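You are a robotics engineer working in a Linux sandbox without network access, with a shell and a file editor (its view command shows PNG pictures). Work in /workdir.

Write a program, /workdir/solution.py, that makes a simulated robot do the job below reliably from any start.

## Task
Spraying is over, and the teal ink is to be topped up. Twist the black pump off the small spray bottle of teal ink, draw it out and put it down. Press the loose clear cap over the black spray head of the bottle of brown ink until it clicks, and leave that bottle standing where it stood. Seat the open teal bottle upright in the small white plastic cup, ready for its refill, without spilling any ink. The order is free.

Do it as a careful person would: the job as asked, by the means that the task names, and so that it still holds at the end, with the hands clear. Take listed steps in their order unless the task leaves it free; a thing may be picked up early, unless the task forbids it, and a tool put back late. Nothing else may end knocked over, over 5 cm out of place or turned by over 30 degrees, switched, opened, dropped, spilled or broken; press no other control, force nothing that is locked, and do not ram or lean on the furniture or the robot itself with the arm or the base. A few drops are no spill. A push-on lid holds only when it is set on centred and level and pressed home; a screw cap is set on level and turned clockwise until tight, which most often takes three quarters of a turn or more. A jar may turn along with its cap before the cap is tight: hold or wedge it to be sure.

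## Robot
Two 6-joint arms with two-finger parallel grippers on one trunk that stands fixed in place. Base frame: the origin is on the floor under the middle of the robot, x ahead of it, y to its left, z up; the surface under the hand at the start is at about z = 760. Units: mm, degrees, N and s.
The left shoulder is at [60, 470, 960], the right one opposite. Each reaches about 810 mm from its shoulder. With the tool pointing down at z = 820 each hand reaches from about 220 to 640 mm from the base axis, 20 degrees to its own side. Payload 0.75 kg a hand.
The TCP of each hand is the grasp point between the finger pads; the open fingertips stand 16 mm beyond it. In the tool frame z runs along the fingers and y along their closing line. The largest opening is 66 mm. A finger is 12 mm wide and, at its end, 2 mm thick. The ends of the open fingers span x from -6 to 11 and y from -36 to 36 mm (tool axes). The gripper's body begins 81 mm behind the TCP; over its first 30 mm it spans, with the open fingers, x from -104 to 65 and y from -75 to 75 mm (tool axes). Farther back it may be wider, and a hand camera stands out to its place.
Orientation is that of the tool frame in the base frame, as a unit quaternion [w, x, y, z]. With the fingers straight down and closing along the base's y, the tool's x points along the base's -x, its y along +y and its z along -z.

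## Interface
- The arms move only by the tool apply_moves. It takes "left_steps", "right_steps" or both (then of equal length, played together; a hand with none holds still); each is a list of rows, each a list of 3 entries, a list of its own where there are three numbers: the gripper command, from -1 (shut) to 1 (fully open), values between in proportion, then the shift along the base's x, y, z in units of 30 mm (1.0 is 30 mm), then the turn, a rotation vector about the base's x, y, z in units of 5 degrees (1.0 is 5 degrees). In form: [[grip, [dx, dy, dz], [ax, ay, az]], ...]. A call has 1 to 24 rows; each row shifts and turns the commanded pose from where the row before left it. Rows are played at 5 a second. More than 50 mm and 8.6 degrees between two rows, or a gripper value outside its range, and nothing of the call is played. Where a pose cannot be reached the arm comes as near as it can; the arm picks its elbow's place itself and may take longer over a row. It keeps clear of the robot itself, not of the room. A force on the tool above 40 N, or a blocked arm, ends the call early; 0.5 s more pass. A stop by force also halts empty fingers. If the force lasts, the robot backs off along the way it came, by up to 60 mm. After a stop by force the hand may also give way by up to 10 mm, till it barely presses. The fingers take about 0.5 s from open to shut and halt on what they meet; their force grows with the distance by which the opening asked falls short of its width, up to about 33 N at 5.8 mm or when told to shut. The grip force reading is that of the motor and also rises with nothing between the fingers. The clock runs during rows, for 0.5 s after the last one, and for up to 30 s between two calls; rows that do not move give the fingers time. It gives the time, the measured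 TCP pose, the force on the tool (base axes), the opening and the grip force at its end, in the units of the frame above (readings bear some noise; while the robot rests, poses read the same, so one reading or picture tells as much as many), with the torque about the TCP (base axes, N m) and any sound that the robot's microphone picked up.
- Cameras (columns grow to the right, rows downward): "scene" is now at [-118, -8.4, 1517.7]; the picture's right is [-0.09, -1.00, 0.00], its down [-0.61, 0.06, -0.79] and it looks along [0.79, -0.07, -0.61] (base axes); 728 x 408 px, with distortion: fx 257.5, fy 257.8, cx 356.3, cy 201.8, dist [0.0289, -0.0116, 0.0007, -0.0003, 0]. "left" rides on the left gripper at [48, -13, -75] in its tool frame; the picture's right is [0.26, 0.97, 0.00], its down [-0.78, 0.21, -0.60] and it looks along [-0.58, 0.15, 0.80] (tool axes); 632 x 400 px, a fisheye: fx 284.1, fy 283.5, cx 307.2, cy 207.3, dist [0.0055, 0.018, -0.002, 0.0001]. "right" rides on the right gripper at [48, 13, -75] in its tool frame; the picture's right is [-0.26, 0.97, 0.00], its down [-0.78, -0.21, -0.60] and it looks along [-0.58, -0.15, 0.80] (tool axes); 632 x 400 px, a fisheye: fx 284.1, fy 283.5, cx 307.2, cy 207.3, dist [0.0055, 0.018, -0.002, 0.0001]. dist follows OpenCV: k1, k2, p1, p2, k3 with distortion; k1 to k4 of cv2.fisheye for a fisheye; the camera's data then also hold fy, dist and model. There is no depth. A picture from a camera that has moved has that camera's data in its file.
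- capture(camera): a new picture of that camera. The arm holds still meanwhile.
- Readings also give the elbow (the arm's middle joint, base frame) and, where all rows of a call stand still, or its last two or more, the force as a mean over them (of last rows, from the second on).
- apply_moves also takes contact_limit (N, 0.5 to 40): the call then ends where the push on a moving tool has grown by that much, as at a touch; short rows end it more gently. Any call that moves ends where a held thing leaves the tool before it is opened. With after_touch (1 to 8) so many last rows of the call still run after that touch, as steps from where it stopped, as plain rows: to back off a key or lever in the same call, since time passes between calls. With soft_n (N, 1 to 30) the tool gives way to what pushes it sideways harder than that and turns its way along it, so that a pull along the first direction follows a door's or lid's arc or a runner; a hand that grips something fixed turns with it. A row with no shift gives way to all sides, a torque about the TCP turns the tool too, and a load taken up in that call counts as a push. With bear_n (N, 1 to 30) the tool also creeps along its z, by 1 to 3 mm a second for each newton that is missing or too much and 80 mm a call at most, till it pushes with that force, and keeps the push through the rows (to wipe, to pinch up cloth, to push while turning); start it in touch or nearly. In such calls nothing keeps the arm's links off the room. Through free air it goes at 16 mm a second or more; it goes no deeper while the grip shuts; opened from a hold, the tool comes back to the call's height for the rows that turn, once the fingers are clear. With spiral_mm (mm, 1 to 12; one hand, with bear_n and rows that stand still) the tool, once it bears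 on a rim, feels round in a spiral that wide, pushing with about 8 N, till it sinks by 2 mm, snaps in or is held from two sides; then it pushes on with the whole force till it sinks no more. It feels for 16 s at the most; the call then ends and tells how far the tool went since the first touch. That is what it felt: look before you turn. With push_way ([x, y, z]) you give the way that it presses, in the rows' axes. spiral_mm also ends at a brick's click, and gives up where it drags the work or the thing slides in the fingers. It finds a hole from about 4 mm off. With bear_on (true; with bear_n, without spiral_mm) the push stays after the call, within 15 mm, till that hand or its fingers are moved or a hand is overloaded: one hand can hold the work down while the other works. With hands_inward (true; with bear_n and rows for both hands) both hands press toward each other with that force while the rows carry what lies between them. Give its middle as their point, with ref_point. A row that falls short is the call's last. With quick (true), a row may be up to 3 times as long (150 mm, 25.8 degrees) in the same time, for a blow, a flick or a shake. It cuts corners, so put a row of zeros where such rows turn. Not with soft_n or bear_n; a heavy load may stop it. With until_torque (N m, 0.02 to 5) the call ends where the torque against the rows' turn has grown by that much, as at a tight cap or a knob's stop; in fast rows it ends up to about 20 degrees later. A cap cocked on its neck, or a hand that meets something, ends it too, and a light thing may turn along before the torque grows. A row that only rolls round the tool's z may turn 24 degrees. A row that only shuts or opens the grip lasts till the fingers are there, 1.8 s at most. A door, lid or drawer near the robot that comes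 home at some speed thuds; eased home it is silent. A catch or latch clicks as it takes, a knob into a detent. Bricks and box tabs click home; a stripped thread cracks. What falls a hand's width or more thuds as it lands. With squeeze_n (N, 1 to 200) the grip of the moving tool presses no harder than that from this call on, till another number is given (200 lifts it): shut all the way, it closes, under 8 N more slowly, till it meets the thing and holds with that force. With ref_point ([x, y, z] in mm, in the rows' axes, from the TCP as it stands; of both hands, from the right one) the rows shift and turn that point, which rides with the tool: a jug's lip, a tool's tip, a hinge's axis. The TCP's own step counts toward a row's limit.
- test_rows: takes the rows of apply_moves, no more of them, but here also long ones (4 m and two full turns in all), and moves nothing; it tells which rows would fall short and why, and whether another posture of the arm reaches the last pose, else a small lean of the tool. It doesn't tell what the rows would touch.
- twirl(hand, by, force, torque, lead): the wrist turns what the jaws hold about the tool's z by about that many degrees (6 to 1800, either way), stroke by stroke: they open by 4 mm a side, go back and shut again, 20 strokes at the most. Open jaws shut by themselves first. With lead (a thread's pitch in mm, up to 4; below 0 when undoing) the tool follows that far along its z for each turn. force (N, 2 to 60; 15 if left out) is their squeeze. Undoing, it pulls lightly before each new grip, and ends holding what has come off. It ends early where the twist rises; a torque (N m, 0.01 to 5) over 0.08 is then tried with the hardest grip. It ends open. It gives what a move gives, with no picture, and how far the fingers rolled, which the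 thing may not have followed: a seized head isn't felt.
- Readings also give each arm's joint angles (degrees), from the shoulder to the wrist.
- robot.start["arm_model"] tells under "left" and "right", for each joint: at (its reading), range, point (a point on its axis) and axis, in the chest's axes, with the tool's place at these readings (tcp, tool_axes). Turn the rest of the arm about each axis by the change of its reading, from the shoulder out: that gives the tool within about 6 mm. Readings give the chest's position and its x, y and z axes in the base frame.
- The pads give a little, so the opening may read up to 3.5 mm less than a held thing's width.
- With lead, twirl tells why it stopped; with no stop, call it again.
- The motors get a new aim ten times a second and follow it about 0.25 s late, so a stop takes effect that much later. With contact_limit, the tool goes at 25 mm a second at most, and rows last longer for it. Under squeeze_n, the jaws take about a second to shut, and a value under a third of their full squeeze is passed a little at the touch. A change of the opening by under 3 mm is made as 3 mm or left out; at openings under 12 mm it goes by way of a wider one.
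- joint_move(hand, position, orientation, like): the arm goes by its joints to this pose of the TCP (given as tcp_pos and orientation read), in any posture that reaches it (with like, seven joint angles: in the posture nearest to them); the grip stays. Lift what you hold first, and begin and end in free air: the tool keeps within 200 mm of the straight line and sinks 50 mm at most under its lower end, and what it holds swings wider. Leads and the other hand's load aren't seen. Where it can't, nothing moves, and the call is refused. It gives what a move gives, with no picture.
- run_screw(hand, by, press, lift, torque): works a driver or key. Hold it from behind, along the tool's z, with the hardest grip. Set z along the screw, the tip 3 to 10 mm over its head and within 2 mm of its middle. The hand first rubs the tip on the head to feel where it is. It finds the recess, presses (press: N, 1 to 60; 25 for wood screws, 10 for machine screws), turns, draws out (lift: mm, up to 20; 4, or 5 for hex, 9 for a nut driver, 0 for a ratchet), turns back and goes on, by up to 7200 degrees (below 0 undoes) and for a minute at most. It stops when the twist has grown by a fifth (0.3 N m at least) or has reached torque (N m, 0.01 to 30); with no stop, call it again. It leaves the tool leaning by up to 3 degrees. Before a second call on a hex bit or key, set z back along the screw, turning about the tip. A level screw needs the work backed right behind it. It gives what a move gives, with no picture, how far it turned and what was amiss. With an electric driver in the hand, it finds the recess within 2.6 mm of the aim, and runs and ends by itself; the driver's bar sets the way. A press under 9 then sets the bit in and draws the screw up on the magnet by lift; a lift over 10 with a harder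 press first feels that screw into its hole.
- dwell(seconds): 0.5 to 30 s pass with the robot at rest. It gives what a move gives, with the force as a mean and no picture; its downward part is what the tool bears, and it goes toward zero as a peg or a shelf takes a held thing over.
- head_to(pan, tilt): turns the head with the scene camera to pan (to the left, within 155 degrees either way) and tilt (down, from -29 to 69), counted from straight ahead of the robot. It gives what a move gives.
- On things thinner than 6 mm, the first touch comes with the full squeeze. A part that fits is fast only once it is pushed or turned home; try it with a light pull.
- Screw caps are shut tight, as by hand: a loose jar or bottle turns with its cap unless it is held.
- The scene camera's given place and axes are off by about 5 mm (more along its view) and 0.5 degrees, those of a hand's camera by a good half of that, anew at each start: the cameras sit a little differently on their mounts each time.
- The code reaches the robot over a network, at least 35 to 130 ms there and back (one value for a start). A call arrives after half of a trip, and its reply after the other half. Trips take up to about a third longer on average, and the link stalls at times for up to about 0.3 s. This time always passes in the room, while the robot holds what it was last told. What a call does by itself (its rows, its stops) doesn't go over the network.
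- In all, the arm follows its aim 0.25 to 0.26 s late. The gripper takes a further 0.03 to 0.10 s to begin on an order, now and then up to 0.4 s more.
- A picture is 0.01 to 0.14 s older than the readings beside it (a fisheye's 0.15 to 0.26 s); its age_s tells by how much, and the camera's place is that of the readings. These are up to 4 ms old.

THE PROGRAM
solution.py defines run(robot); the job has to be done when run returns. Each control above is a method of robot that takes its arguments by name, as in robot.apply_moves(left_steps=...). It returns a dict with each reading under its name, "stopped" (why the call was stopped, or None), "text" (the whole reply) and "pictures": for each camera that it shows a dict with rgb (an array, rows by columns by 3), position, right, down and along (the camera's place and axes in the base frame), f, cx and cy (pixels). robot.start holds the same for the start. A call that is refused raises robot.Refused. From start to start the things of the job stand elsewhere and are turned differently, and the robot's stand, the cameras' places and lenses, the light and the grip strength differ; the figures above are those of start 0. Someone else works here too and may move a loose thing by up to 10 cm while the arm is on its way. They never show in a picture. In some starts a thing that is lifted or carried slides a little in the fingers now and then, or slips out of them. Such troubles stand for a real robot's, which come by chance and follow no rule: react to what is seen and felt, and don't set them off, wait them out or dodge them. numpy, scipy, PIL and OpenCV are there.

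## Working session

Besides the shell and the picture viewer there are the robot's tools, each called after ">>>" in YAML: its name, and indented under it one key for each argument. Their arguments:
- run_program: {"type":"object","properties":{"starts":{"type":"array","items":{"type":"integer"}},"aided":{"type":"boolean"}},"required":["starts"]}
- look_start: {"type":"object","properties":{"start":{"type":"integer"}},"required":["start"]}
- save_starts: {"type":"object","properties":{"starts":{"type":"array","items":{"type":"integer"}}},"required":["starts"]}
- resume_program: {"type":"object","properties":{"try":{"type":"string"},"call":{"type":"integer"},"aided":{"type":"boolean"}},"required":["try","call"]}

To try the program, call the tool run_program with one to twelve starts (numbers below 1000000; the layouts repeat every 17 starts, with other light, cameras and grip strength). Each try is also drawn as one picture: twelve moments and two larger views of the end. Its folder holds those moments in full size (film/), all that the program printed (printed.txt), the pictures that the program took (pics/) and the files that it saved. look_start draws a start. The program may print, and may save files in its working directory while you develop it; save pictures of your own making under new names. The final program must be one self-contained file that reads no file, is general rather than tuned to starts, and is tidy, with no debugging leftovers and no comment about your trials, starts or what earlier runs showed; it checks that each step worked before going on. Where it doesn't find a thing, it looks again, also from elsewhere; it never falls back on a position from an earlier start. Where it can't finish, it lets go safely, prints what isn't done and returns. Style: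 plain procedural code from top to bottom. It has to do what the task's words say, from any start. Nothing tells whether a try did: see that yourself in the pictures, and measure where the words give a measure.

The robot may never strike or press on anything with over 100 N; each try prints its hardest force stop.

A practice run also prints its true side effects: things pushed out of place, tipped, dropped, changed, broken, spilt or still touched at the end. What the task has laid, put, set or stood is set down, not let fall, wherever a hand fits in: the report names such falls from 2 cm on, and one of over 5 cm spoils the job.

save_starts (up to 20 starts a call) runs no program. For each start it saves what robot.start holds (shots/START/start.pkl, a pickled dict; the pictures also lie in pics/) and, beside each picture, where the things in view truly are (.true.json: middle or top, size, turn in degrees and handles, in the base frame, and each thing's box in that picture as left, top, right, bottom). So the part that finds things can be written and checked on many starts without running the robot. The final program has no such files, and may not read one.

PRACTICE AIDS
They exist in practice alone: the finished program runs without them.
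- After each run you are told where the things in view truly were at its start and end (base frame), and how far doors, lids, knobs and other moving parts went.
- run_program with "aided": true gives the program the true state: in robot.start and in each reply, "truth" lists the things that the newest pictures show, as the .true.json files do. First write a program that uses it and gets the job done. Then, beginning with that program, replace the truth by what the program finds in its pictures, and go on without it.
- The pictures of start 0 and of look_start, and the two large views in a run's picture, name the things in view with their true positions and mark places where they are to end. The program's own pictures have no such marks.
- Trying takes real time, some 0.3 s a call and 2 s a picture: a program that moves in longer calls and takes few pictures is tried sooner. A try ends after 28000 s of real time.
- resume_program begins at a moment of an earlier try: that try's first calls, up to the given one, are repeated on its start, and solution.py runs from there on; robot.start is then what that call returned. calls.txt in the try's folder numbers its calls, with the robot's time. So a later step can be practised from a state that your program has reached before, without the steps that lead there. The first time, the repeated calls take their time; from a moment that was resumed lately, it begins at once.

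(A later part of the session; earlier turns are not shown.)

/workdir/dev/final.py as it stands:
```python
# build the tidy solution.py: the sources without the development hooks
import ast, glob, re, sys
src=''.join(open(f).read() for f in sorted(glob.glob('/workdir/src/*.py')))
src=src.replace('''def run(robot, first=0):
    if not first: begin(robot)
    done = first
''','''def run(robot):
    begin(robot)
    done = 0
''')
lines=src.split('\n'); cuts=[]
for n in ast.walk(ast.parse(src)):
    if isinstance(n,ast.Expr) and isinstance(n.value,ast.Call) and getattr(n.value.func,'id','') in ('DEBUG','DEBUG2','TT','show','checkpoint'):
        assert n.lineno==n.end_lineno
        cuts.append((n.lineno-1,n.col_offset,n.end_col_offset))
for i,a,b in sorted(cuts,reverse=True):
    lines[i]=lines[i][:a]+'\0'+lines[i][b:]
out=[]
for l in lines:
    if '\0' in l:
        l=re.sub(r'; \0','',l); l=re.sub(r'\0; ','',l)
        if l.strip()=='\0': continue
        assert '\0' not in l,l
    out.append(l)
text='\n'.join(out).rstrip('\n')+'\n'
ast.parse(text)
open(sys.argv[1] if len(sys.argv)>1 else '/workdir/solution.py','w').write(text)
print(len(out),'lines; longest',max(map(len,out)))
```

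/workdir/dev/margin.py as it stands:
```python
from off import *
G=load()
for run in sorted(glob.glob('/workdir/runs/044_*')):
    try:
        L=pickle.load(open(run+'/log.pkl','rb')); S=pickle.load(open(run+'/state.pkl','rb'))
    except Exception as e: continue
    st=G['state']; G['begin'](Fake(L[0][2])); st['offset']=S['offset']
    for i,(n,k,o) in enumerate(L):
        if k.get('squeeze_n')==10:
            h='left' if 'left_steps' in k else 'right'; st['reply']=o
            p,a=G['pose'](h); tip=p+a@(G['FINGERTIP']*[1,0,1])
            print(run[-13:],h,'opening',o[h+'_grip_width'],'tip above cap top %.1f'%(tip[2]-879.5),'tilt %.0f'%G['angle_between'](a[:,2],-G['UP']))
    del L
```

```bash
cd /workdir/dev && sed -i "s#glob.glob('/workdir/runs/03\[1-5\]_\*')+glob.glob('/workdir/runs/040_\*')#glob.glob('/workdir/runs/044_*')#" margin.py && python3 margin.py; cd ..; for d in runs/044_*; do echo -n "$d: "; grep -a " press " $d/fine.txt | sed 's/.*press //; s/\] \[.*/]/' | tr '\n' ' '; grep -a "truth \[('cap'" $d/fine.txt | tail -1 | cut -c1-90; done; python3 dev/final.py && diff dev/sol_037.py solution.py; grep -n -i "debug\|TT(\|checkpoint\|show(\|truth\|open(" solution.py; python3 -c "import solution" && cp solution.py dev/sol_045.py
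```

```text
/044_start100 right opening 0.0 tip above cap top 11.7 tilt 36
/044_start207 right opening 0.0 tip above cap top 10.7 tilt 41
/044_start213 left opening 0.0 tip above cap top 9.6 tilt 25
/044_start325 left opening 0.0 tip above cap top 15.3 tilt 16
/044_start343 right opening 0.0 tip above cap top 11.3 tilt 41
runs/044_start100: 8 [-0.54  0.07  2.21] 13 [-0.05  1.22 -0.98] 18 [ 0.59  1.12 -2.46] [168 #151]    truth [('cap', [470.0, 0.0, 856.0], 0, -101.0)]
runs/044_start207: 8 [0.65 0.64 3.74] 13 [-0.32 -0.47 -0.54] 18 [ 1.32  1.04 -0.57] 23 [ 1.73  0.5  -1.67] [180 #165]    truth [('cap', [520.0, 0.0, 856.0], 0, -100.0)]
runs/044_start213: 8 [0.9  0.34 2.91] 13 [-0.61 -0.47 -2.29] 18 [ 1.08 -0.42 -3.44] [179 #158]    truth [('cap', [470.0, 0.0, 856.0], 0, -91.0)]
runs/044_start325: 8 [-0.34  0.32  3.39] 13 [ 0.09 -1.25  0.23] 18 [ 0.56 -1.53 -0.89] [176 #159]    truth [('cap', [420.0, 0.0, 856.0], 0, -88.0)]
runs/044_start343: 8 [ 0.19 -0.1   3.47] 13 [0.75 1.65 0.41] 18 [ 1.04  0.9  -1.44] [163 #141]    truth [('cap', [520.0, 0.0, 856.0], 0, -101.0)]
1616 lines; longest 120
368a369,371
> # Stretched postures, for an arm that is far from the print.
> REACHING = [(0, 40, 14, 0, 92, 0), (8, 42, 14, -18, 88, 25), (-8, 42, 14, 18, 88, -25), (0, 28, 18, 0, 102, 0),
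>             (0, 50, 14, 0, 74, 0), (-6, 44, 28, 0, 68, 10), (6, 36, 16, 0, 86, -10)]
427c430
<     """Fit the joint offsets and camera mounts so that all views agree on the table's print."""
---
>     """Fit joint offsets and camera mounts so that all views agree on the print. Returns each hand's matches."""
460,462c463
<     counts = {name: sum(views[int(i)]["camera"] == name for i in matches[:, :2].ravel()) for name in cameras}
<     if min(counts[hand] for hand in HANDS) < 50:
<         raise Failure("the cameras see too little of the table's print")
---
>     return {hand: sum(views[int(i)]["camera"] == hand for i in matches[:, :2].ravel()) for hand in HANDS}
485a487,495
> def views_from(hand, postures):
>     views = []
>     for q in postures:
>         travel(hand, np.array(q, float) + [state["work_bearing"][hand], 0, 0, 0, 0, 0])
>         views.append(look(hand))
>     park(hand)
>     return views
> 
> 
493,499c503
<     views = [look("scene")]
<     for hand in HANDS:
<         for q in SURVEY:
<             travel(hand, np.array(q, float) + [state["work_bearing"][hand], 0, 0, 0, 0, 0])
<             views.append(look(hand))
<         park(hand)
<     return views
---
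>     return [look("scene")] + views_from("left", SURVEY) + views_from("right", SURVEY)
1233,1234c1237,1241
<     set_grip(hand, 0, 10)
<     move(hand, top + 7 * UP - tip, axes, step=5, within=1.0)
---
>     move(hand, top + 17 * UP - tip, axes, step=5, within=2.0)
>     if set_grip(hand, 0, 10) > 8:
>         set_grip(hand, 36)
>         raise Failure("the fingers have caught the cap instead of shutting above it")
>     move(hand, top + 9 * UP - tip, axes, step=5, within=1.0)
1547c1554,1559
<     calibrate(views, (centre + mat) / 2)
---
>     matches = calibrate(views, (centre + mat) / 2)
>     if min(matches.values()) < 300:
>         views += views_from(min(matches, key=matches.get), REACHING)
>         matches = calibrate(views, (centre + mat) / 2)
>     if min(matches.values()) < 50:
>         raise Failure("the cameras see too little of the table's print")
```

>>> run_program:
  starts: [510,511,513,515,516,519]
  aided: false

```text
start 510: the program ran to its end; ended at 569 s after 474 calls; force stops 0; side effects: none; picture: runs/045_start510/film.png
truly, at the start (base frame, mm): teal ink mister middle [420.0, -150.0, 797.0], turned -90.0 degrees; brown ink mister pump collar middle [420.0, 0.0, 806.0], turned -90.0 degrees; mixing cup top [433.0, 231.0, 764.0], turned 154.0 degrees; teal ink mister spray head middle [420.0, -150.0, 859.0], slid to -0.0 (shut 0.0, open 5.0); teal ink mister clear overcap middle [420.0, -150.0, 856.0], turned -90.0 degrees; teal ink mister pump collar middle [420.0, -150.0, 806.0], turned -90.0 degrees; brown ink mister spray head middle [420.0, 0.0, 859.0], slid to -0.0 (shut 0.0, open 5.0); brown ink mister clear overcap middle [330.0, 100.0, 775.0], turned -90.0 degrees; mixing cup middle [433.0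, 231.0, 788.0], turned 154.0 degrees; brown ink mister middle [420.0, 0.0, 797.0], turned -90.0 degrees
truly, at the end (base frame, mm): teal ink mister middle [434.0, 232.0, 801.0], turned -25.0 degrees; brown ink mister pump collar middle [420.0, 0.0, 806.0], turned -90.0 degrees; mixing cup top [434.0, 231.0, 764.0], turned 154.0 degrees; teal ink mister clear overcap middle [347.0, 312.0, 773.0], turned -24.0 degrees; teal ink mister spray head middle [349.0, 314.0, 773.0], slid to -0.0 (shut 0.0, open 5.0); teal ink mister pump collar middle [317.0, 272.0, 775.0], turned -24.0 degrees; mixing cup middle [434.0, 231.0, 788.0], turned 154.0 degrees; felt wax dauber middle [550.0, -380.0, 793.0], turned -90.0 degrees; paper violet middle [558.0, 442.0, 789.0], turned -90.0 degrees; paper violet middle [556.0, 498.0, 789.0], turned -90.0 degrees
truly, parts that move: teal ink mister spray head slides from 0 (shut) to 5 (open) mm: -0 at the start, -0 to -0 on the way, -0 at the end; brown ink mister spray head slides from 0 (shut) to 5 (open) mm: -0 at the start, -0 to -0 on the way, -0 at the end
The job is done.

start 511: the program ran to its end; ended at 489 s after 397 calls; force stops 0; side effects: none; picture: runs/045_start511/film.png
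truly, at the start (base frame, mm): teal ink mister middle [470.0, -100.0, 797.0], turned -90.0 degrees; brown ink mister pump collar middle [470.0, 50.0, 806.0], turned -90.0 degrees; mixing cup top [487.0, 138.0, 764.0], turned 95.0 degrees; teal ink mister spray head middle [470.0, -100.0, 859.0], slid to -0.0 (shut 0.0, open 5.0); teal ink mister clear overcap middle [470.0, -100.0, 856.0], turned -90.0 degrees; teal ink mister pump collar middle [470.0, -100.0, 806.0], turned -90.0 degrees; brown ink mister spray head middle [470.0, 50.0, 859.0], slid to -0.0 (shut 0.0, open 5.0); brown ink mister middle [470.0, 50.0, 797.0], turned -90.0 degrees; brown ink mister clear overcap middle [380.0, 150.0, 775.0], turned -90.0 degrees; mixing cup middle [487.0, 138.0, 788.0], turned 95.0 degrees
truly, at the end (base frame, mm): teal ink mister middle [491.0, 136.0, 801.0], turned -32.0 degrees; brown ink mister pump collar middle [470.0, 50.0, 806.0], turned -90.0 degrees; mixing cup top [488.0, 137.0, 764.0], turned 94.0 degrees; teal ink mister spray head middle [399.0, 278.0, 773.0], slid to -0.0 (shut 0.0, open 5.0); teal ink mister pump collar middle [370.0, 235.0, 775.0], turned 142.0 degrees; mixing cup middle [488.0, 137.0, 788.0], turned 94.0 degrees; brown ink mister spray head middle [470.0, 50.0, 859.0], slid to -0.0 (shut 0.0, open 5.0); brown ink mister clear overcap middle [470.0, 50.0, 856.0], turned -90.0 degrees; paper violet middle [608.0, 492.0, 789.0], turned -90.0 degrees
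truly, parts that move: teal ink mister spray head slides from 0 (shut) to 5 (open) mm: -0 at the start, -0 to -0 on the way, -0 at the end; brown ink mister spray head slides from 0 (shut) to 5 (open) mm: -0 at the start, -0 to -0 on the way, -0 at the end
The job is done.

start 513: the program ran to its end; ended at 461 s after 388 calls; force stops 0; side effects: none; picture: runs/045_start513/film.png
truly, at the start (base frame, mm): teal ink mister middle [520.0, -150.0, 797.0], turned -90.0 degrees; brown ink mister pump collar middle [520.0, 0.0, 806.0], turned -90.0 degrees; mixing cup top [473.0, 182.0, 764.0], turned -40.0 degrees; mixing cup middle [473.0, 182.0, 788.0], turned -40.0 degrees; teal ink mister spray head middle [520.0, -150.0, 859.0], slid to -0.0 (shut 0.0, open 5.0); teal ink mister clear overcap middle [520.0, -150.0, 856.0], turned -90.0 degrees; brown ink mister clear overcap middle [430.0, 100.0, 775.0], turned -90.0 degrees; teal ink mister pump collar middle [520.0, -150.0, 806.0], turned -90.0 degrees; brown ink mister spray head middle [520.0, 0.0, 859.0], slid to -0.0 (shut 0.0, open 5.0); brown ink mister middle [520.0, 0.0, 797.0], turned -90.0 degrees; paper violet middle [658.0, 442.0, 789.0], turned -90.0 degrees
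truly, at the end (base frame, mm): teal ink mister middle [473.0, 183.0, 801.0], turned -27.0 degrees; brown ink mister pump collar middle [520.0, 0.0, 806.0], turned -90.0 degrees; mixing cup top [474.0, 182.0, 764.0], turned -40.0 degrees; teal ink mister pump collar middle [425.0, 299.0, 775.0], turned 140.0 degrees; teal ink mister clear overcap middle [447.0, 344.0, 773.0], turned 140.0 degrees; teal ink mister spray head middle [448.0, 346.0, 773.0], slid to -0.0 (shut 0.0, open 5.0); mixing cup middle [474.0, 182.0, 788.0], turned -40.0 degrees
truly, parts that move: teal ink mister spray head slides from 0 (shut) to 5 (open) mm: -0 at the start, -0 to -0 on the way, -0 at the end; brown ink mister spray head slides from 0 (shut) to 5 (open) mm: -0 at the start, -0 to -0 on the way, -0 at the end
The job is done.

start 515: the program ran to its end; ended at 444 s after 364 calls; force stops 0; side effects: none; picture: runs/045_start515/film.png
truly, at the start (base frame, mm): teal ink mister middle [474.0, 262.0, 797.0], turned -45.0 degrees; brown ink mister pump collar middle [368.0, 368.0, 806.0], turned -45.0 degrees; mixing cup top [330.0, 431.0, 764.0], turned 85.0 degrees; brown ink mister spray head middle [368.0, 368.0, 859.0], slid to -0.0 (shut 0.0, open 5.0); mixing cup middle [330.0, 431.0, 788.0], turned 85.0 degrees; brown ink mister middle [368.0, 368.0, 797.0], turned -45.0 degrees; teal ink mister spray head middle [474.0, 262.0, 859.0], slid to -0.0 (shut 0.0, open 5.0); teal ink mister clear overcap middle [474.0, 262.0, 856.0], turned -45.0 degrees; brown ink mister clear overcap middle [233.0, 375.0, 775.0], turned -45.0 degrees; teal ink mister pump collar middle [474.0, 262.0, 806.0], turned -45.0 degrees; filigree diamond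 ornament middle [423.0, 639.0, 763.0], turned -45.0 degrees; keyhole ornament middle [412.0, 674.0, 763.0], turned -45.0 degrees; scroll ornament middle [465.0, 666.0, 763.0], turned -45.0 degrees; paint-stained paper sheet middle [427.0, 682.0, 762.0], its own corners [[249.0, 645.0, 761.0], [403.0, 502.0, 761.0], [595.0, 717.0, 778.0], [451.0, 862.0, 765.0]], 100% lying open; acanthus leaf ornament middle [395.0, 710.0, 764.0], turned -45.0 degrees; silicone craft mat middle [519.0, 647.0, 760.0], turned -45.0 degrees
truly, at the end (base frame, mm): teal ink mister middle [332.0, 433.0, 801.0], turned -37.0 degrees; brown ink mister pump collar middle [368.0, 368.0, 806.0], turned -45.0 degrees; mixing cup top [330.0, 432.0, 764.0], turned 85.0 degrees; brown ink mister spray head middle [368.0, 368.0, 859.0], slid to -0.0 (shut 0.0, open 5.0); brown ink mister clear overcap middle [368.0, 368.0, 856.0], turned -35.0 degrees; mixing cup middle [330.0, 432.0, 788.0], turned 85.0 degrees; brown ink mister middle [368.0, 368.0, 797.0], turned -45.0 degrees; filigree diamond ornament middle [423.0, 639.0, 763.0], turned -45.0 degrees; keyhole ornament middle [412.0, 674.0, 763.0], turned -45.0 degrees; paint-stained paper sheet middle [427.0, 682.0, 762.0], its own corners [[249.0, 645.0, 761.0], [403.0, 502.0, 761.0], [595.0, 717.0, 778.0], [451.0, 862.0, 765.0]], 100% lying open; scroll ornament middle [465.0, 666.0, 763.0], turned -45.0 degrees; acanthus leaf ornament middle [395.0, 710.0, 764.0], turned -45.0 degrees; clock dial ornament middle [458.0, 709.0, 763.0], turned -45.0 degrees; silicone craft mat middle [519.0, 647.0, 760.0], turned -45.0 degrees; water mister middle [519.0, 736.0, 776.0], turned 68.0 degrees
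truly, parts that move: brown ink mister spray head slides from 0 (shut) to 5 (open) mm: -0 at the start, -0 to -0 on the way, -0 at the end; teal ink mister spray head slides from 0 (shut) to 5 (open) mm: -0 at the start, -0 to -0 on the way, -0 at the end
The job is done.

start 516: the program ran to its end; ended at 547 s after 436 calls; force stops 0; side effects: none; picture: runs/045_start516/film.png
truly, at the start (base frame, mm): teal ink mister middle [686.0, 474.0, 797.0], turned -45.0 degrees; brown ink mister pump collar middle [580.0, 580.0, 806.0], turned -45.0 degrees; mixing cup top [387.0, 762.0, 764.0], turned -15.0 degrees; brown ink mister clear overcap middle [445.0, 587.0, 775.0], turned -45.0 degrees; brown ink mister spray head middle [580.0, 580.0, 859.0], slid to -0.0 (shut 0.0, open 5.0); brown ink mister middle [580.0, 580.0, 797.0], turned -45.0 degrees; mixing cup middle [387.0, 762.0, 788.0], turned -15.0 degrees; teal ink mister spray head middle [686.0, 474.0, 859.0], slid to -0.0 (shut 0.0, open 5.0); teal ink mister clear overcap middle [686.0, 474.0, 856.0], turned -45.0 degrees
truly, at the end (base frame, mm): teal ink mister middle [391.0, 766.0, 801.0], turned 14.0 degrees; brown ink mister pump collar middle [580.0, 580.0, 806.0], turned -45.0 degrees; mixing cup top [387.0, 762.0, 764.0], turned -15.0 degrees; mixing cup middle [387.0, 762.0, 788.0], turned -15.0 degrees
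truly, parts that move: brown ink mister spray head slides from 0 (shut) to 5 (open) mm: -0 at the start, -0 to -0 on the way, -0 at the end; teal ink mister spray head slides from 0 (shut) to 5 (open) mm: -0 at the start, -0 to -0 on the way, -0 at the end
The job is done.

start 519: the program ran to its end; ended at 516 s after 461 calls; force stops 0; side effects: none; picture: runs/045_start519/film.png
truly, at the start (base frame, mm): teal ink mister middle [470.0, -150.0, 797.0], turned -90.0 degrees; brown ink mister pump collar middle [470.0, 0.0, 806.0], turned -90.0 degrees; mixing cup top [449.0, 177.0, 764.0], turned -34.0 degrees; mixing cup middle [449.0, 177.0, 788.0], turned -34.0 degrees; teal ink mister spray head middle [470.0, -150.0, 859.0], slid to -0.0 (shut 0.0, open 5.0); teal ink mister clear overcap middle [470.0, -150.0, 856.0], turned -90.0 degrees; brown ink mister clear overcap middle [380.0, 100.0, 775.0], turned -90.0 degrees; teal ink mister pump collar middle [470.0, -150.0, 806.0], turned -90.0 degrees; brown ink mister spray head middle [470.0, 0.0, 859.0], slid to -0.0 (shut 0.0, open 5.0); brown ink mister middle [470.0, 0.0, 797.0], turned -90.0 degrees; paper violet middle [608.0, 442.0, 789.0], turned -90.0 degrees; filigree diamond ornament middle [701.0, 153.0, 763.0], turned -90.0 degrees; keyhole ornament middle [718.0, 185.0, 763.0], turned -90.0 degrees; paper violet middle [665.0, 428.0, 789.0], turned -90.0 degrees; acanthus leaf ornament middle [732.0, 222.0, 764.0], turned -90.0 degrees; paper violet middle [606.0, 498.0, 789.0], turned -90.0 degrees
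truly, at the end (base frame, mm): teal ink mister middle [454.0, 175.0, 801.0], turned -36.0 degrees; brown ink mister pump collar middle [470.0, 0.0, 806.0], turned -90.0 degrees; mixing cup top [451.0, 175.0, 764.0], turned -34.0 degrees; teal ink mister clear overcap middle [389.0, 302.0, 773.0], turned 132.0 degrees; teal ink mister spray head middle [390.0, 304.0, 773.0], slid to -0.0 (shut 0.0, open 5.0); teal ink mister pump collar middle [360.0, 261.0, 775.0], turned 132.0 degrees; mixing cup middle [451.0, 175.0, 788.0], turned -34.0 degrees; felt wax dauber middle [600.0, -380.0, 793.0], turned -90.0 degrees; paper violet middle [608.0, 442.0, 789.0], turned -90.0 degrees
truly, parts that move: teal ink mister spray head slides from 0 (shut) to 5 (open) mm: -0 at the start, -0 to -0 on the way, -0 at the end; brown ink mister spray head slides from 0 (shut) to 5 (open) mm: -0 at the start, -0 to -0 on the way, -0 at the end
The job is done.
```

>>> run_program:
  starts: [514,518,521,522,523,525]
  aided: false

```text
start 514: the program ran to its end; ended at 501 s after 391 calls; force stops 0; side effects: none; picture: runs/046_start514/film.png
truly, at the start (base frame, mm): teal ink mister middle [470.0, -100.0, 797.0], turned -90.0 degrees; brown ink mister pump collar middle [470.0, 50.0, 806.0], turned -90.0 degrees; mixing cup top [494.0, 150.0, 764.0], turned 174.0 degrees; teal ink mister spray head middle [470.0, -100.0, 859.0], slid to -0.0 (shut 0.0, open 5.0); teal ink mister clear overcap middle [470.0, -100.0, 856.0], turned -90.0 degrees; teal ink mister pump collar middle [470.0, -100.0, 806.0], turned -90.0 degrees; brown ink mister spray head middle [470.0, 50.0, 859.0], slid to -0.0 (shut 0.0, open 5.0); brown ink mister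 middle [470.0, 50.0, 797.0], turned -90.0 degrees; brown ink mister clear overcap middle [380.0, 150.0, 775.0], turned -90.0 degrees; mixing cup middle [494.0, 150.0, 788.0], turned 174.0 degrees; felt wax dauber middle [600.0, -330.0, 793.0], turned -90.0 degrees
truly, at the end (base frame, mm): teal ink mister middle [497.0, 149.0, 801.0], turned -31.0 degrees; brown ink mister pump collar middle [470.0, 50.0, 806.0], turned -90.0 degrees; mixing cup top [495.0, 149.0, 764.0], turned 174.0 degrees; teal ink mister clear overcap middle [392.0, 272.0, 773.0], turned 132.0 degrees; teal ink mister pump collar middle [364.0, 231.0, 775.0], turned 132.0 degrees; mixing cup middle [495.0, 149.0, 788.0], turned 174.0 degrees; brown ink mister clear overcap middle [470.0, 50.0, 856.0], turned -89.0 degrees; felt wax dauber middle [600.0, -330.0, 793.0], turned -90.0 degrees
truly, parts that move: teal ink mister spray head slides from 0 (shut) to 5 (open) mm: -0 at the start, -0 to -0 on the way, -0 at the end; brown ink mister spray head slides from 0 (shut) to 5 (open) mm: -0 at the start, -0 to -0 on the way, -0 at the end
The job is done.

start 518: the program ran to its end; ended at 486 s after 414 calls; force stops 0; side effects: none; picture: runs/046_start518/film.png
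truly, at the start (base frame, mm): teal ink mister middle [420.0, -150.0, 797.0], turned -90.0 degrees; brown ink mister pump collar middle [420.0, 0.0, 806.0], turned -90.0 degrees; mixing cup top [399.0, 216.0, 764.0], turned 68.0 degrees; teal ink mister spray head middle [420.0, -150.0, 859.0], slid to -0.0 (shut 0.0, open 5.0); teal ink mister clear overcap middle [420.0, -150.0, 856.0], turned -90.0 degrees; teal ink mister pump collar middle [420.0, -150.0, 806.0], turned -90.0 degrees; brown ink mister spray head middle [420.0, 0.0, 859.0], slid to -0.0 (shut 0.0, open 5.0); brown ink mister middle [420.0, 0.0, 797.0], turned -90.0 degrees; brown ink mister clear overcap middle [330.0, 100.0, 775.0], turned -90.0 degrees; mixing cup middle [399.0, 216.0, 788.0], turned 68.0 degrees; felt wax dauber middle [550.0, -380.0, 793.0], turned -90.0 degrees; filigree diamond ornament middle [651.0, 153.0, 763.0], turned -90.0 degrees
truly, at the end (base frame, mm): teal ink mister middle [400.0, 216.0, 801.0], turned -29.0 degrees; brown ink mister pump collar middle [420.0, 0.0, 806.0], turned -90.0 degrees; mixing cup top [398.0, 217.0, 764.0], turned 68.0 degrees; teal ink mister pump collar middle [329.0, 303.0, 775.0], turned 138.0 degrees; teal ink mister clear overcap middle [353.0, 347.0, 773.0], turned 138.0 degrees; teal ink mister spray head middle [354.0, 349.0, 773.0], slid to -0.0 (shut 0.0, open 5.0); mixing cup middle [398.0, 217.0, 788.0], turned 68.0 degrees; felt wax dauber middle [550.0, -380.0, 793.0], turned -90.0 degrees; paper violet middle [558.0, 442.0, 789.0], turned -90.0 degrees; paper violet middle [556.0, 498.0, 789.0], turned -90.0 degrees; brown ink mister spray head middle [420.0, 0.0, 859.0], slid to -0.0 (shut 0.0, open 5.0); brown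 ink mister clear overcap middle [420.0, 0.0, 856.0], turned -88.0 degrees
truly, parts that move: teal ink mister spray head slides from 0 (shut) to 5 (open) mm: -0 at the start, -0 to -0 on the way, -0 at the end; brown ink mister spray head slides from 0 (shut) to 5 (open) mm: -0 at the start, -0 to -0 on the way, -0 at the end
The job is done.

start 521: the program ran to its end; ended at 479 s after 396 calls; force stops 0; side effects: none; picture: runs/046_start521/film.png
truly, at the start (base frame, mm): teal ink mister middle [470.0, -100.0, 797.0], turned -90.0 degrees; brown ink mister pump collar middle [470.0, 50.0, 806.0], turned -90.0 degrees; mixing cup top [461.0, 112.0, 764.0], turned -83.0 degrees; teal ink mister spray head middle [470.0, -100.0, 859.0], slid to -0.0 (shut 0.0, open 5.0); teal ink mister clear overcap middle [470.0, -100.0, 856.0], turned -90.0 degrees; teal ink mister pump collar middle [470.0, -100.0, 806.0], turned -90.0 degrees; brown ink mister spray head middle [470.0, 50.0, 859.0], slid to -0.0 (shut 0.0, open 5.0); brown ink mister clear overcap middle [380.0, 150.0, 775.0], turned -90.0 degrees; mixing cup middle [461.0, 112.0, 788.0], turned -83.0 degrees; brown ink mister middle [470.0, 50.0, 797.0], turned -90.0 degrees; felt wax dauber middle [600.0, -330.0, 793.0], turned -90.0 degrees
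truly, at the end (base frame, mm): teal ink mister middle [465.0, 111.0, 801.0], turned -24.0 degrees; brown ink mister pump collar middle [470.0, 50.0, 806.0], turned -90.0 degrees; mixing cup top [461.0, 112.0, 764.0], turned -83.0 degrees; teal ink mister spray head middle [418.0, 268.0, 773.0], slid to -0.0 (shut 0.0, open 5.0); teal ink mister clear overcap middle [416.0, 266.0, 773.0], turned 128.0 degrees; teal ink mister pump collar middle [385.0, 228.0, 775.0], turned 128.0 degrees; brown ink mister spray head middle [470.0, 50.0, 859.0], slid to -0.0 (shut 0.0, open 5.0); brown ink mister clear overcap middle [470.0, 50.0, 856.0], turned -91.0 degrees; mixing cup middle [461.0, 112.0, 788.0], turned -83.0 degrees; felt wax dauber middle [600.0, -330.0, 793.0], turned -90.0 degrees
truly, parts that move: teal ink mister spray head slides from 0 (shut) to 5 (open) mm: -0 at the start, -0 to -0 on the way, -0 at the end; brown ink mister spray head slides from 0 (shut) to 5 (open) mm: -0 at the start, -0 to -0 on the way, -0 at the end
The job is done.

start 522: the program ran to its end; ended at 495 s after 430 calls; force stops 0; side effects: none; picture: runs/046_start522/film.png
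truly, at the start (base frame, mm): teal ink mister middle [420.0, -150.0, 797.0], turned -90.0 degrees; brown ink mister pump collar middle [420.0, 0.0, 806.0], turned -90.0 degrees; mixing cup top [417.0, 58.0, 764.0], turned 179.0 degrees; teal ink mister spray head middle [420.0, -150.0, 859.0], slid to -0.0 (shut 0.0, open 5.0); teal ink mister clear overcap middle [420.0, -150.0, 856.0], turned -90.0 degrees; teal ink mister pump collar middle [420.0, -150.0, 806.0], turned -90.0 degrees; brown ink mister spray head middle [420.0, 0.0, 859.0], slid to -0.0 (shut 0.0, open 5.0); brown ink mister middle [420.0, 0.0, 797.0], turned -90.0 degrees; brown ink mister clear overcap middle [330.0, 100.0, 775.0], turned -90.0 degrees; mixing cup middle [417.0, 58.0, 788.0], turned 179.0 degrees; felt wax dauber middle [550.0, -380.0, 793.0], turned -90.0 degrees
truly, at the end (base frame, mm): teal ink mister middle [420.0, 55.0, 801.0], turned -37.0 degrees; brown ink mister pump collar middle [420.0, 0.0, 806.0], turned -90.0 degrees; mixing cup top [417.0, 58.0, 764.0], turned 179.0 degrees; teal ink mister pump collar middle [316.0, 270.0, 775.0], turned -24.0 degrees; teal ink mister clear overcap middle [347.0, 310.0, 773.0], turned -24.0 degrees; teal ink mister spray head middle [348.0, 312.0, 773.0], slid to -0.0 (shut 0.0, open 5.0); felt wax dauber middle [550.0, -380.0, 793.0], turned -90.0 degrees; brown ink mister spray head middle [420.0, 0.0, 859.0], slid to -0.0 (shut 0.0, open 5.0); paper violet middle [558.0, 442.0, 789.0], turned -90.0 degrees; brown ink mister clear overcap middle [420.0, 0.0, 856.0], turned -88.0 degrees; mixing cup middle [417.0, 58.0, 788.0], turned 179.0 degrees
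truly, parts that move: teal ink mister spray head slides from 0 (shut) to 5 (open) mm: -0 at the start, -0 to -0 on the way, -0 at the end; brown ink mister spray head slides from 0 (shut) to 5 (open) mm: -0 at the start, -0 to -0 on the way, -0 at the end
The job is done.

start 523: the program ran to its end; ended at 502 s after 406 calls; force stops 0; side effects: none; picture: runs/046_start523/film.png
truly, at the start (base frame, mm): teal ink mister middle [420.0, -100.0, 797.0], turned -90.0 degrees; brown ink mister pump collar middle [420.0, 50.0, 806.0], turned -90.0 degrees; mixing cup top [404.0, 138.0, 764.0], turned 127.0 degrees; brown ink mister spray head middle [420.0, 50.0, 859.0], slid to -0.0 (shut 0.0, open 5.0); mixing cup middle [404.0, 138.0, 788.0], turned 127.0 degrees; brown ink mister clear overcap middle [330.0, 150.0, 775.0], turned -90.0 degrees; teal ink mister spray head middle [420.0, -100.0, 859.0], slid to -0.0 (shut 0.0, open 5.0); teal ink mister clear overcap middle [420.0, -100.0, 856.0], turned -90.0 degrees; brown ink mister middle [420.0, 50.0, 797.0], turned -90.0 degrees; teal ink mister pump collar middle [420.0, -100.0, 806.0], turned -90.0 degrees; filigree diamond ornament middle [651.0, 203.0, 763.0], turned -90.0 degrees; keyhole ornament middle [668.0, 235.0, 763.0], turned -90.0 degrees; paint-stained paper sheet middle [684.0, 230.0, 762.0], its own corners [[532.0, 330.0, 761.0], [540.0, 120.0, 761.0], [828.0, 136.0, 778.0], [829.0, 340.0, 765.0]], 100% lying open; acanthus leaf ornament middle [682.0, 272.0, 764.0], turned -90.0 degrees; scroll ornament middle [700.0, 192.0, 763.0], turned -90.0 degrees; paper violet middle [558.0, 492.0, 789.0], turned -90.0 degrees
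truly, at the end (base frame, mm): teal ink mister middle [404.0, 137.0, 801.0], turned -16.0 degrees; brown ink mister pump collar middle [420.0, 50.0, 806.0], turned -90.0 degrees; mixing cup top [404.0, 138.0, 764.0], turned 127.0 degrees; teal ink mister spray head middle [357.0, 298.0, 772.0], slid to -0.0 (shut 0.0, open 5.0); teal ink mister clear overcap middle [356.0, 295.0, 773.0], turned 132.0 degrees; teal ink mister pump collar middle [325.0, 256.0, 775.0], turned 132.0 degrees; mixing cup middle [404.0, 138.0, 788.0], turned 127.0 degrees; brown ink mister spray head middle [420.0, 50.0, 859.0], slid to -0.0 (shut 0.0, open 5.0); brown ink mister clear overcap middle [420.0, 50.0, 856.0], turned -90.0 degrees; felt wax dauber middle [550.0, -330.0, 793.0], turned -90.0 degrees; paper violet middle [558.0, 492.0, 789.0], turned -90.0 degrees; paper violet middle [556.0, 548.0, 789.0], turned -90.0 degrees
truly, parts that move: brown ink mister spray head slides from 0 (shut) to 5 (open) mm: -0 at the start, -0 to -0 on the way, -0 at the end; teal ink mister spray head slides from 0 (shut) to 5 (open) mm: -0 at the start, -0 to -0 on the way, -0 at the end
The job is done.

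start 525: the program ran to its end; ended at 486 s after 397 calls; force stops 0; side effects: none; picture: runs/046_start525/film.png
truly, at the start (base frame, mm): teal ink mister middle [470.0, -150.0, 797.0], turned -90.0 degrees; brown ink mister pump collar middle [470.0, 0.0, 806.0], turned -90.0 degrees; mixing cup top [398.0, 206.0, 764.0], turned 92.0 degrees; brown ink mister spray head middle [470.0, 0.0, 859.0], slid to -0.0 (shut 0.0, open 5.0); teal ink mister spray head middle [470.0, -150.0, 859.0], slid to -0.0 (shut 0.0, open 5.0); brown ink mister clear overcap middle [380.0, 100.0, 775.0], turned -90.0 degrees; teal ink mister clear overcap middle [470.0, -150.0, 856.0], turned -90.0 degrees; teal ink mister pump collar middle [470.0, -150.0, 806.0], turned -90.0 degrees; mixing cup middle [398.0, 206.0, 788.0], turned 92.0 degrees; brown ink mister middle [470.0, 0.0, 797.0], turned -90.0 degrees
truly, at the end (base frame, mm): teal ink mister middle [401.0, 205.0, 801.0], turned -31.0 degrees; brown ink mister pump collar middle [470.0, 0.0, 806.0], turned -90.0 degrees; mixing cup top [399.0, 205.0, 764.0], turned 92.0 degrees; teal ink mister pump collar middle [373.0, 325.0, 775.0], turned 144.0 degrees; teal ink mister clear overcap middle [392.0, 370.0, 773.0], turned 144.0 degrees; teal ink mister spray head middle [393.0, 373.0, 773.0], slid to -0.0 (shut 0.0, open 5.0); mixing cup middle [399.0, 205.0, 788.0], turned 92.0 degrees; felt wax dauber middle [600.0, -380.0, 793.0], turned -90.0 degrees; paper violet middle [608.0, 442.0, 789.0], turned -90.0 degrees
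truly, parts that move: brown ink mister spray head slides from 0 (shut) to 5 (open) mm: -0 at the start, -0 to -0 on the way, -0 at the end; teal ink mister spray head slides from 0 (shut) to 5 (open) mm: -0 at the start, -0 to -0 on the way, -0 at the end
The job is done.
```

```bash
cd /workdir && cmp solution.py dev/sol_045.py && cat runs/045_*/printed.txt runs/046_*/printed.txt | sort | uniq -c; for d in runs/045_* runs/046_*; do echo -n "${d##*start}: "; ls $d/pics | grep png | tail -n +26 | sed 's/_left.png/L/; s/_right.png/R/; s/_scene.png/S/' | tr '\n' ' '; echo; done
```

```text
     12 The job is done.
510: 089L 097L 103L 108L 113L 117L 122L 174L 227L 239R 244R 256R 260R 264R 286R 295L 300L 312L 317L 321L 325L 332R 336R 344R 351R 354R 356R 367R 382R 384L 388L 390R 399L 412L 417R 441L 445L 449L 455L 513L 
511: 089L 094L 100L 105L 110L 114L 119L 132L 178L 190R 196R 201R 205R 210R 234R 244L 249L 254L 259L 263L 267L 275R 280R 291R 298R 301R 303R 315R 332R 334L 339L 341R 350L 362L 368R 390L 394L 399L 403L 432L 
513: 088R 094R 100R 105R 110R 114R 118R 127R 132R 136R 147R 174R 187R 192R 198R 202R 208R 232R 241L 246L 251L 256L 260L 264L 271R 275R 281R 289R 292R 294R 305R 320R 322L 326L 328R 337L 350L 355R 377L 381L 385L 389L 424L 
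515: 089L 095L 101L 106L 111L 115L 120L 151L 190L 202L 206L 217L 222L 226L 231L 237R 243R 252R 258R 261R 263R 282R 298R 300L 305L 307R 316L 329L 334R 361L 366L 371L 379L 400L 
516: 083R 086R 090R 093R 097R 100R 104R 115L 121L 126L 131L 135L 140L 144L 168L 224L 236L 241L 246L 251L 255L 279L 288L 300L 305L 310L 315L 320L 326R 330R 339R 345R 348R 350R 361R 375R 377L 382L 384R 392L 405L 411R 434L 440L 445L 449L 474L 
519: 088L 099L 105L 109L 114L 118L 123L 139L 241L 253R 257R 263R 267R 271R 303R 313L 317L 323L 327L 331L 335L 342R 347R 362R 368R 371R 373R 384R 399R 401L 405L 407R 416L 428L 434R 455L 459L 463L 471L 499L 
514: 089L 094L 100L 105L 110L 114L 119L 131L 165L 177R 182R 187R 191R 196R 226R 236L 240L 246L 250L 254L 259L 265R 270R 277R 284R 288R 290R 301R 315R 317L 322L 324R 333L 345L 351R 374L 378L 383L 387L 425L 
518: 088L 093L 102L 107L 112L 116L 121L 145L 171L 183R 188R 193R 197R 202R 237R 247L 251L 257L 261L 266L 270L 276R 281R 287R 295R 299R 301R 312R 326R 328L 333L 335R 344L 356L 362R 384L 388L 393L 397L 450L 
521: 089L 096L 102L 107L 112L 116L 121L 144L 196L 208R 214R 219R 224R 228R 244R 254L 258L 264L 268L 273L 277L 283R 288R 298R 306R 309R 311R 322R 338R 340L 345L 347R 356L 368L 374R 396L 400L 405L 411L 431L 
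522: 088L 093L 099L 104L 109L 113L 117L 136L 193L 205R 209R 215R 219R 224R 285R 295L 302L 307L 311L 316L 320L 327R 332R 342R 349R 353R 355R 366R 381R 383L 387L 389R 398L 411L 416R 437L 442L 446L 450L 464L 
523: 089L 095L 101L 106L 111L 115L 120L 132L 181L 193R 197R 203R 207R 212R 255R 264L 270L 278L 283L 287L 291L 298R 304R 312R 319R 322R 324R 335R 350R 352L 357L 359R 368L 380L 386R 407L 411L 415L 420L 442L 
525: 089R 095R 101R 106R 111R 115R 120R 131R 164R 176R 181R 186R 190R 195R 238R 247L 252L 257L 262L 266L 270L 277R 281R 290R 298R 301R 303R 314R 330R 332L 336L 338R 347L 360L 365R 389L 394L 398L 403L 433L 
```

```bash
cd /workdir && python3 - <<'E'
import cv2, numpy as np
ims=[]
for r,f in (('045_start510','227_left'),('045_start513','174_right'),('045_start516','224_left'),('045_start519','241_left'),('046_start525','164_right'),
            ('045_start513','127_right'),('045_start513','147_right'),('045_start515','329_left'),('045_start516','405_left'),('045_start510','513_left')):
    im=cv2.imread(f'runs/{r}/pics/{f}.png'); im=(255*(im/255)**.7).astype(np.uint8)
    im=cv2.resize(im[0:300,190:430],None,fx=1.4,fy=1.4,interpolation=cv2.INTER_CUBIC)
    cv2.putText(im,r[-3:]+' '+f,(5,410),0,.6,(0,0,255),2); ims.append(im)
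cv2.imwrite('pics/o.png',np.vstack([np.hstack(ims[:5]),np.hstack(ims[5:])]))
E
```

```text
(no output)
```

View /workdir/pics/o.png

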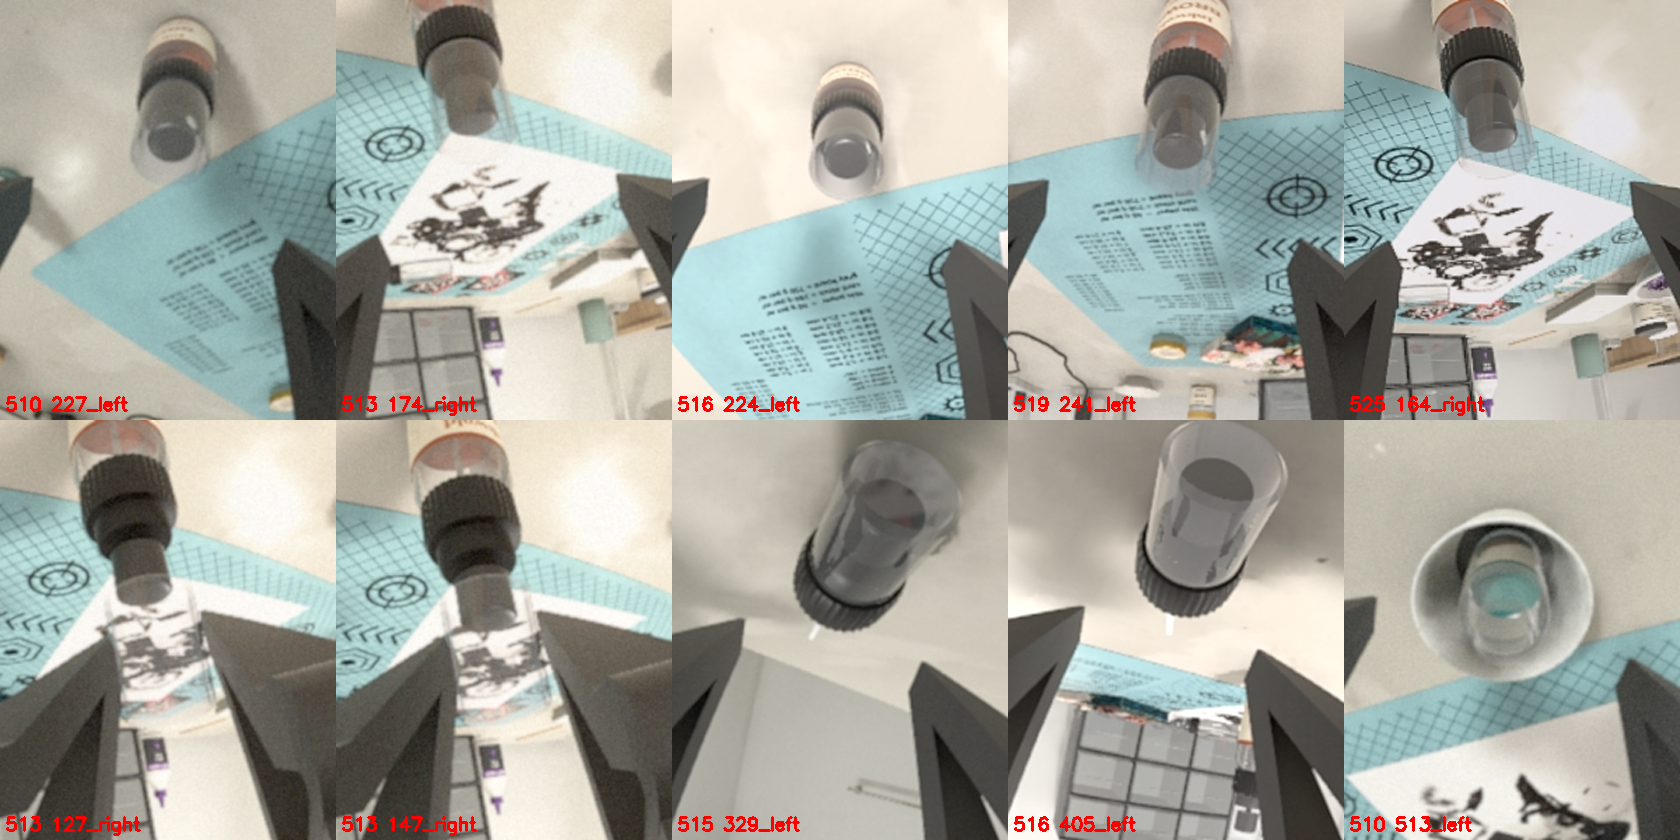

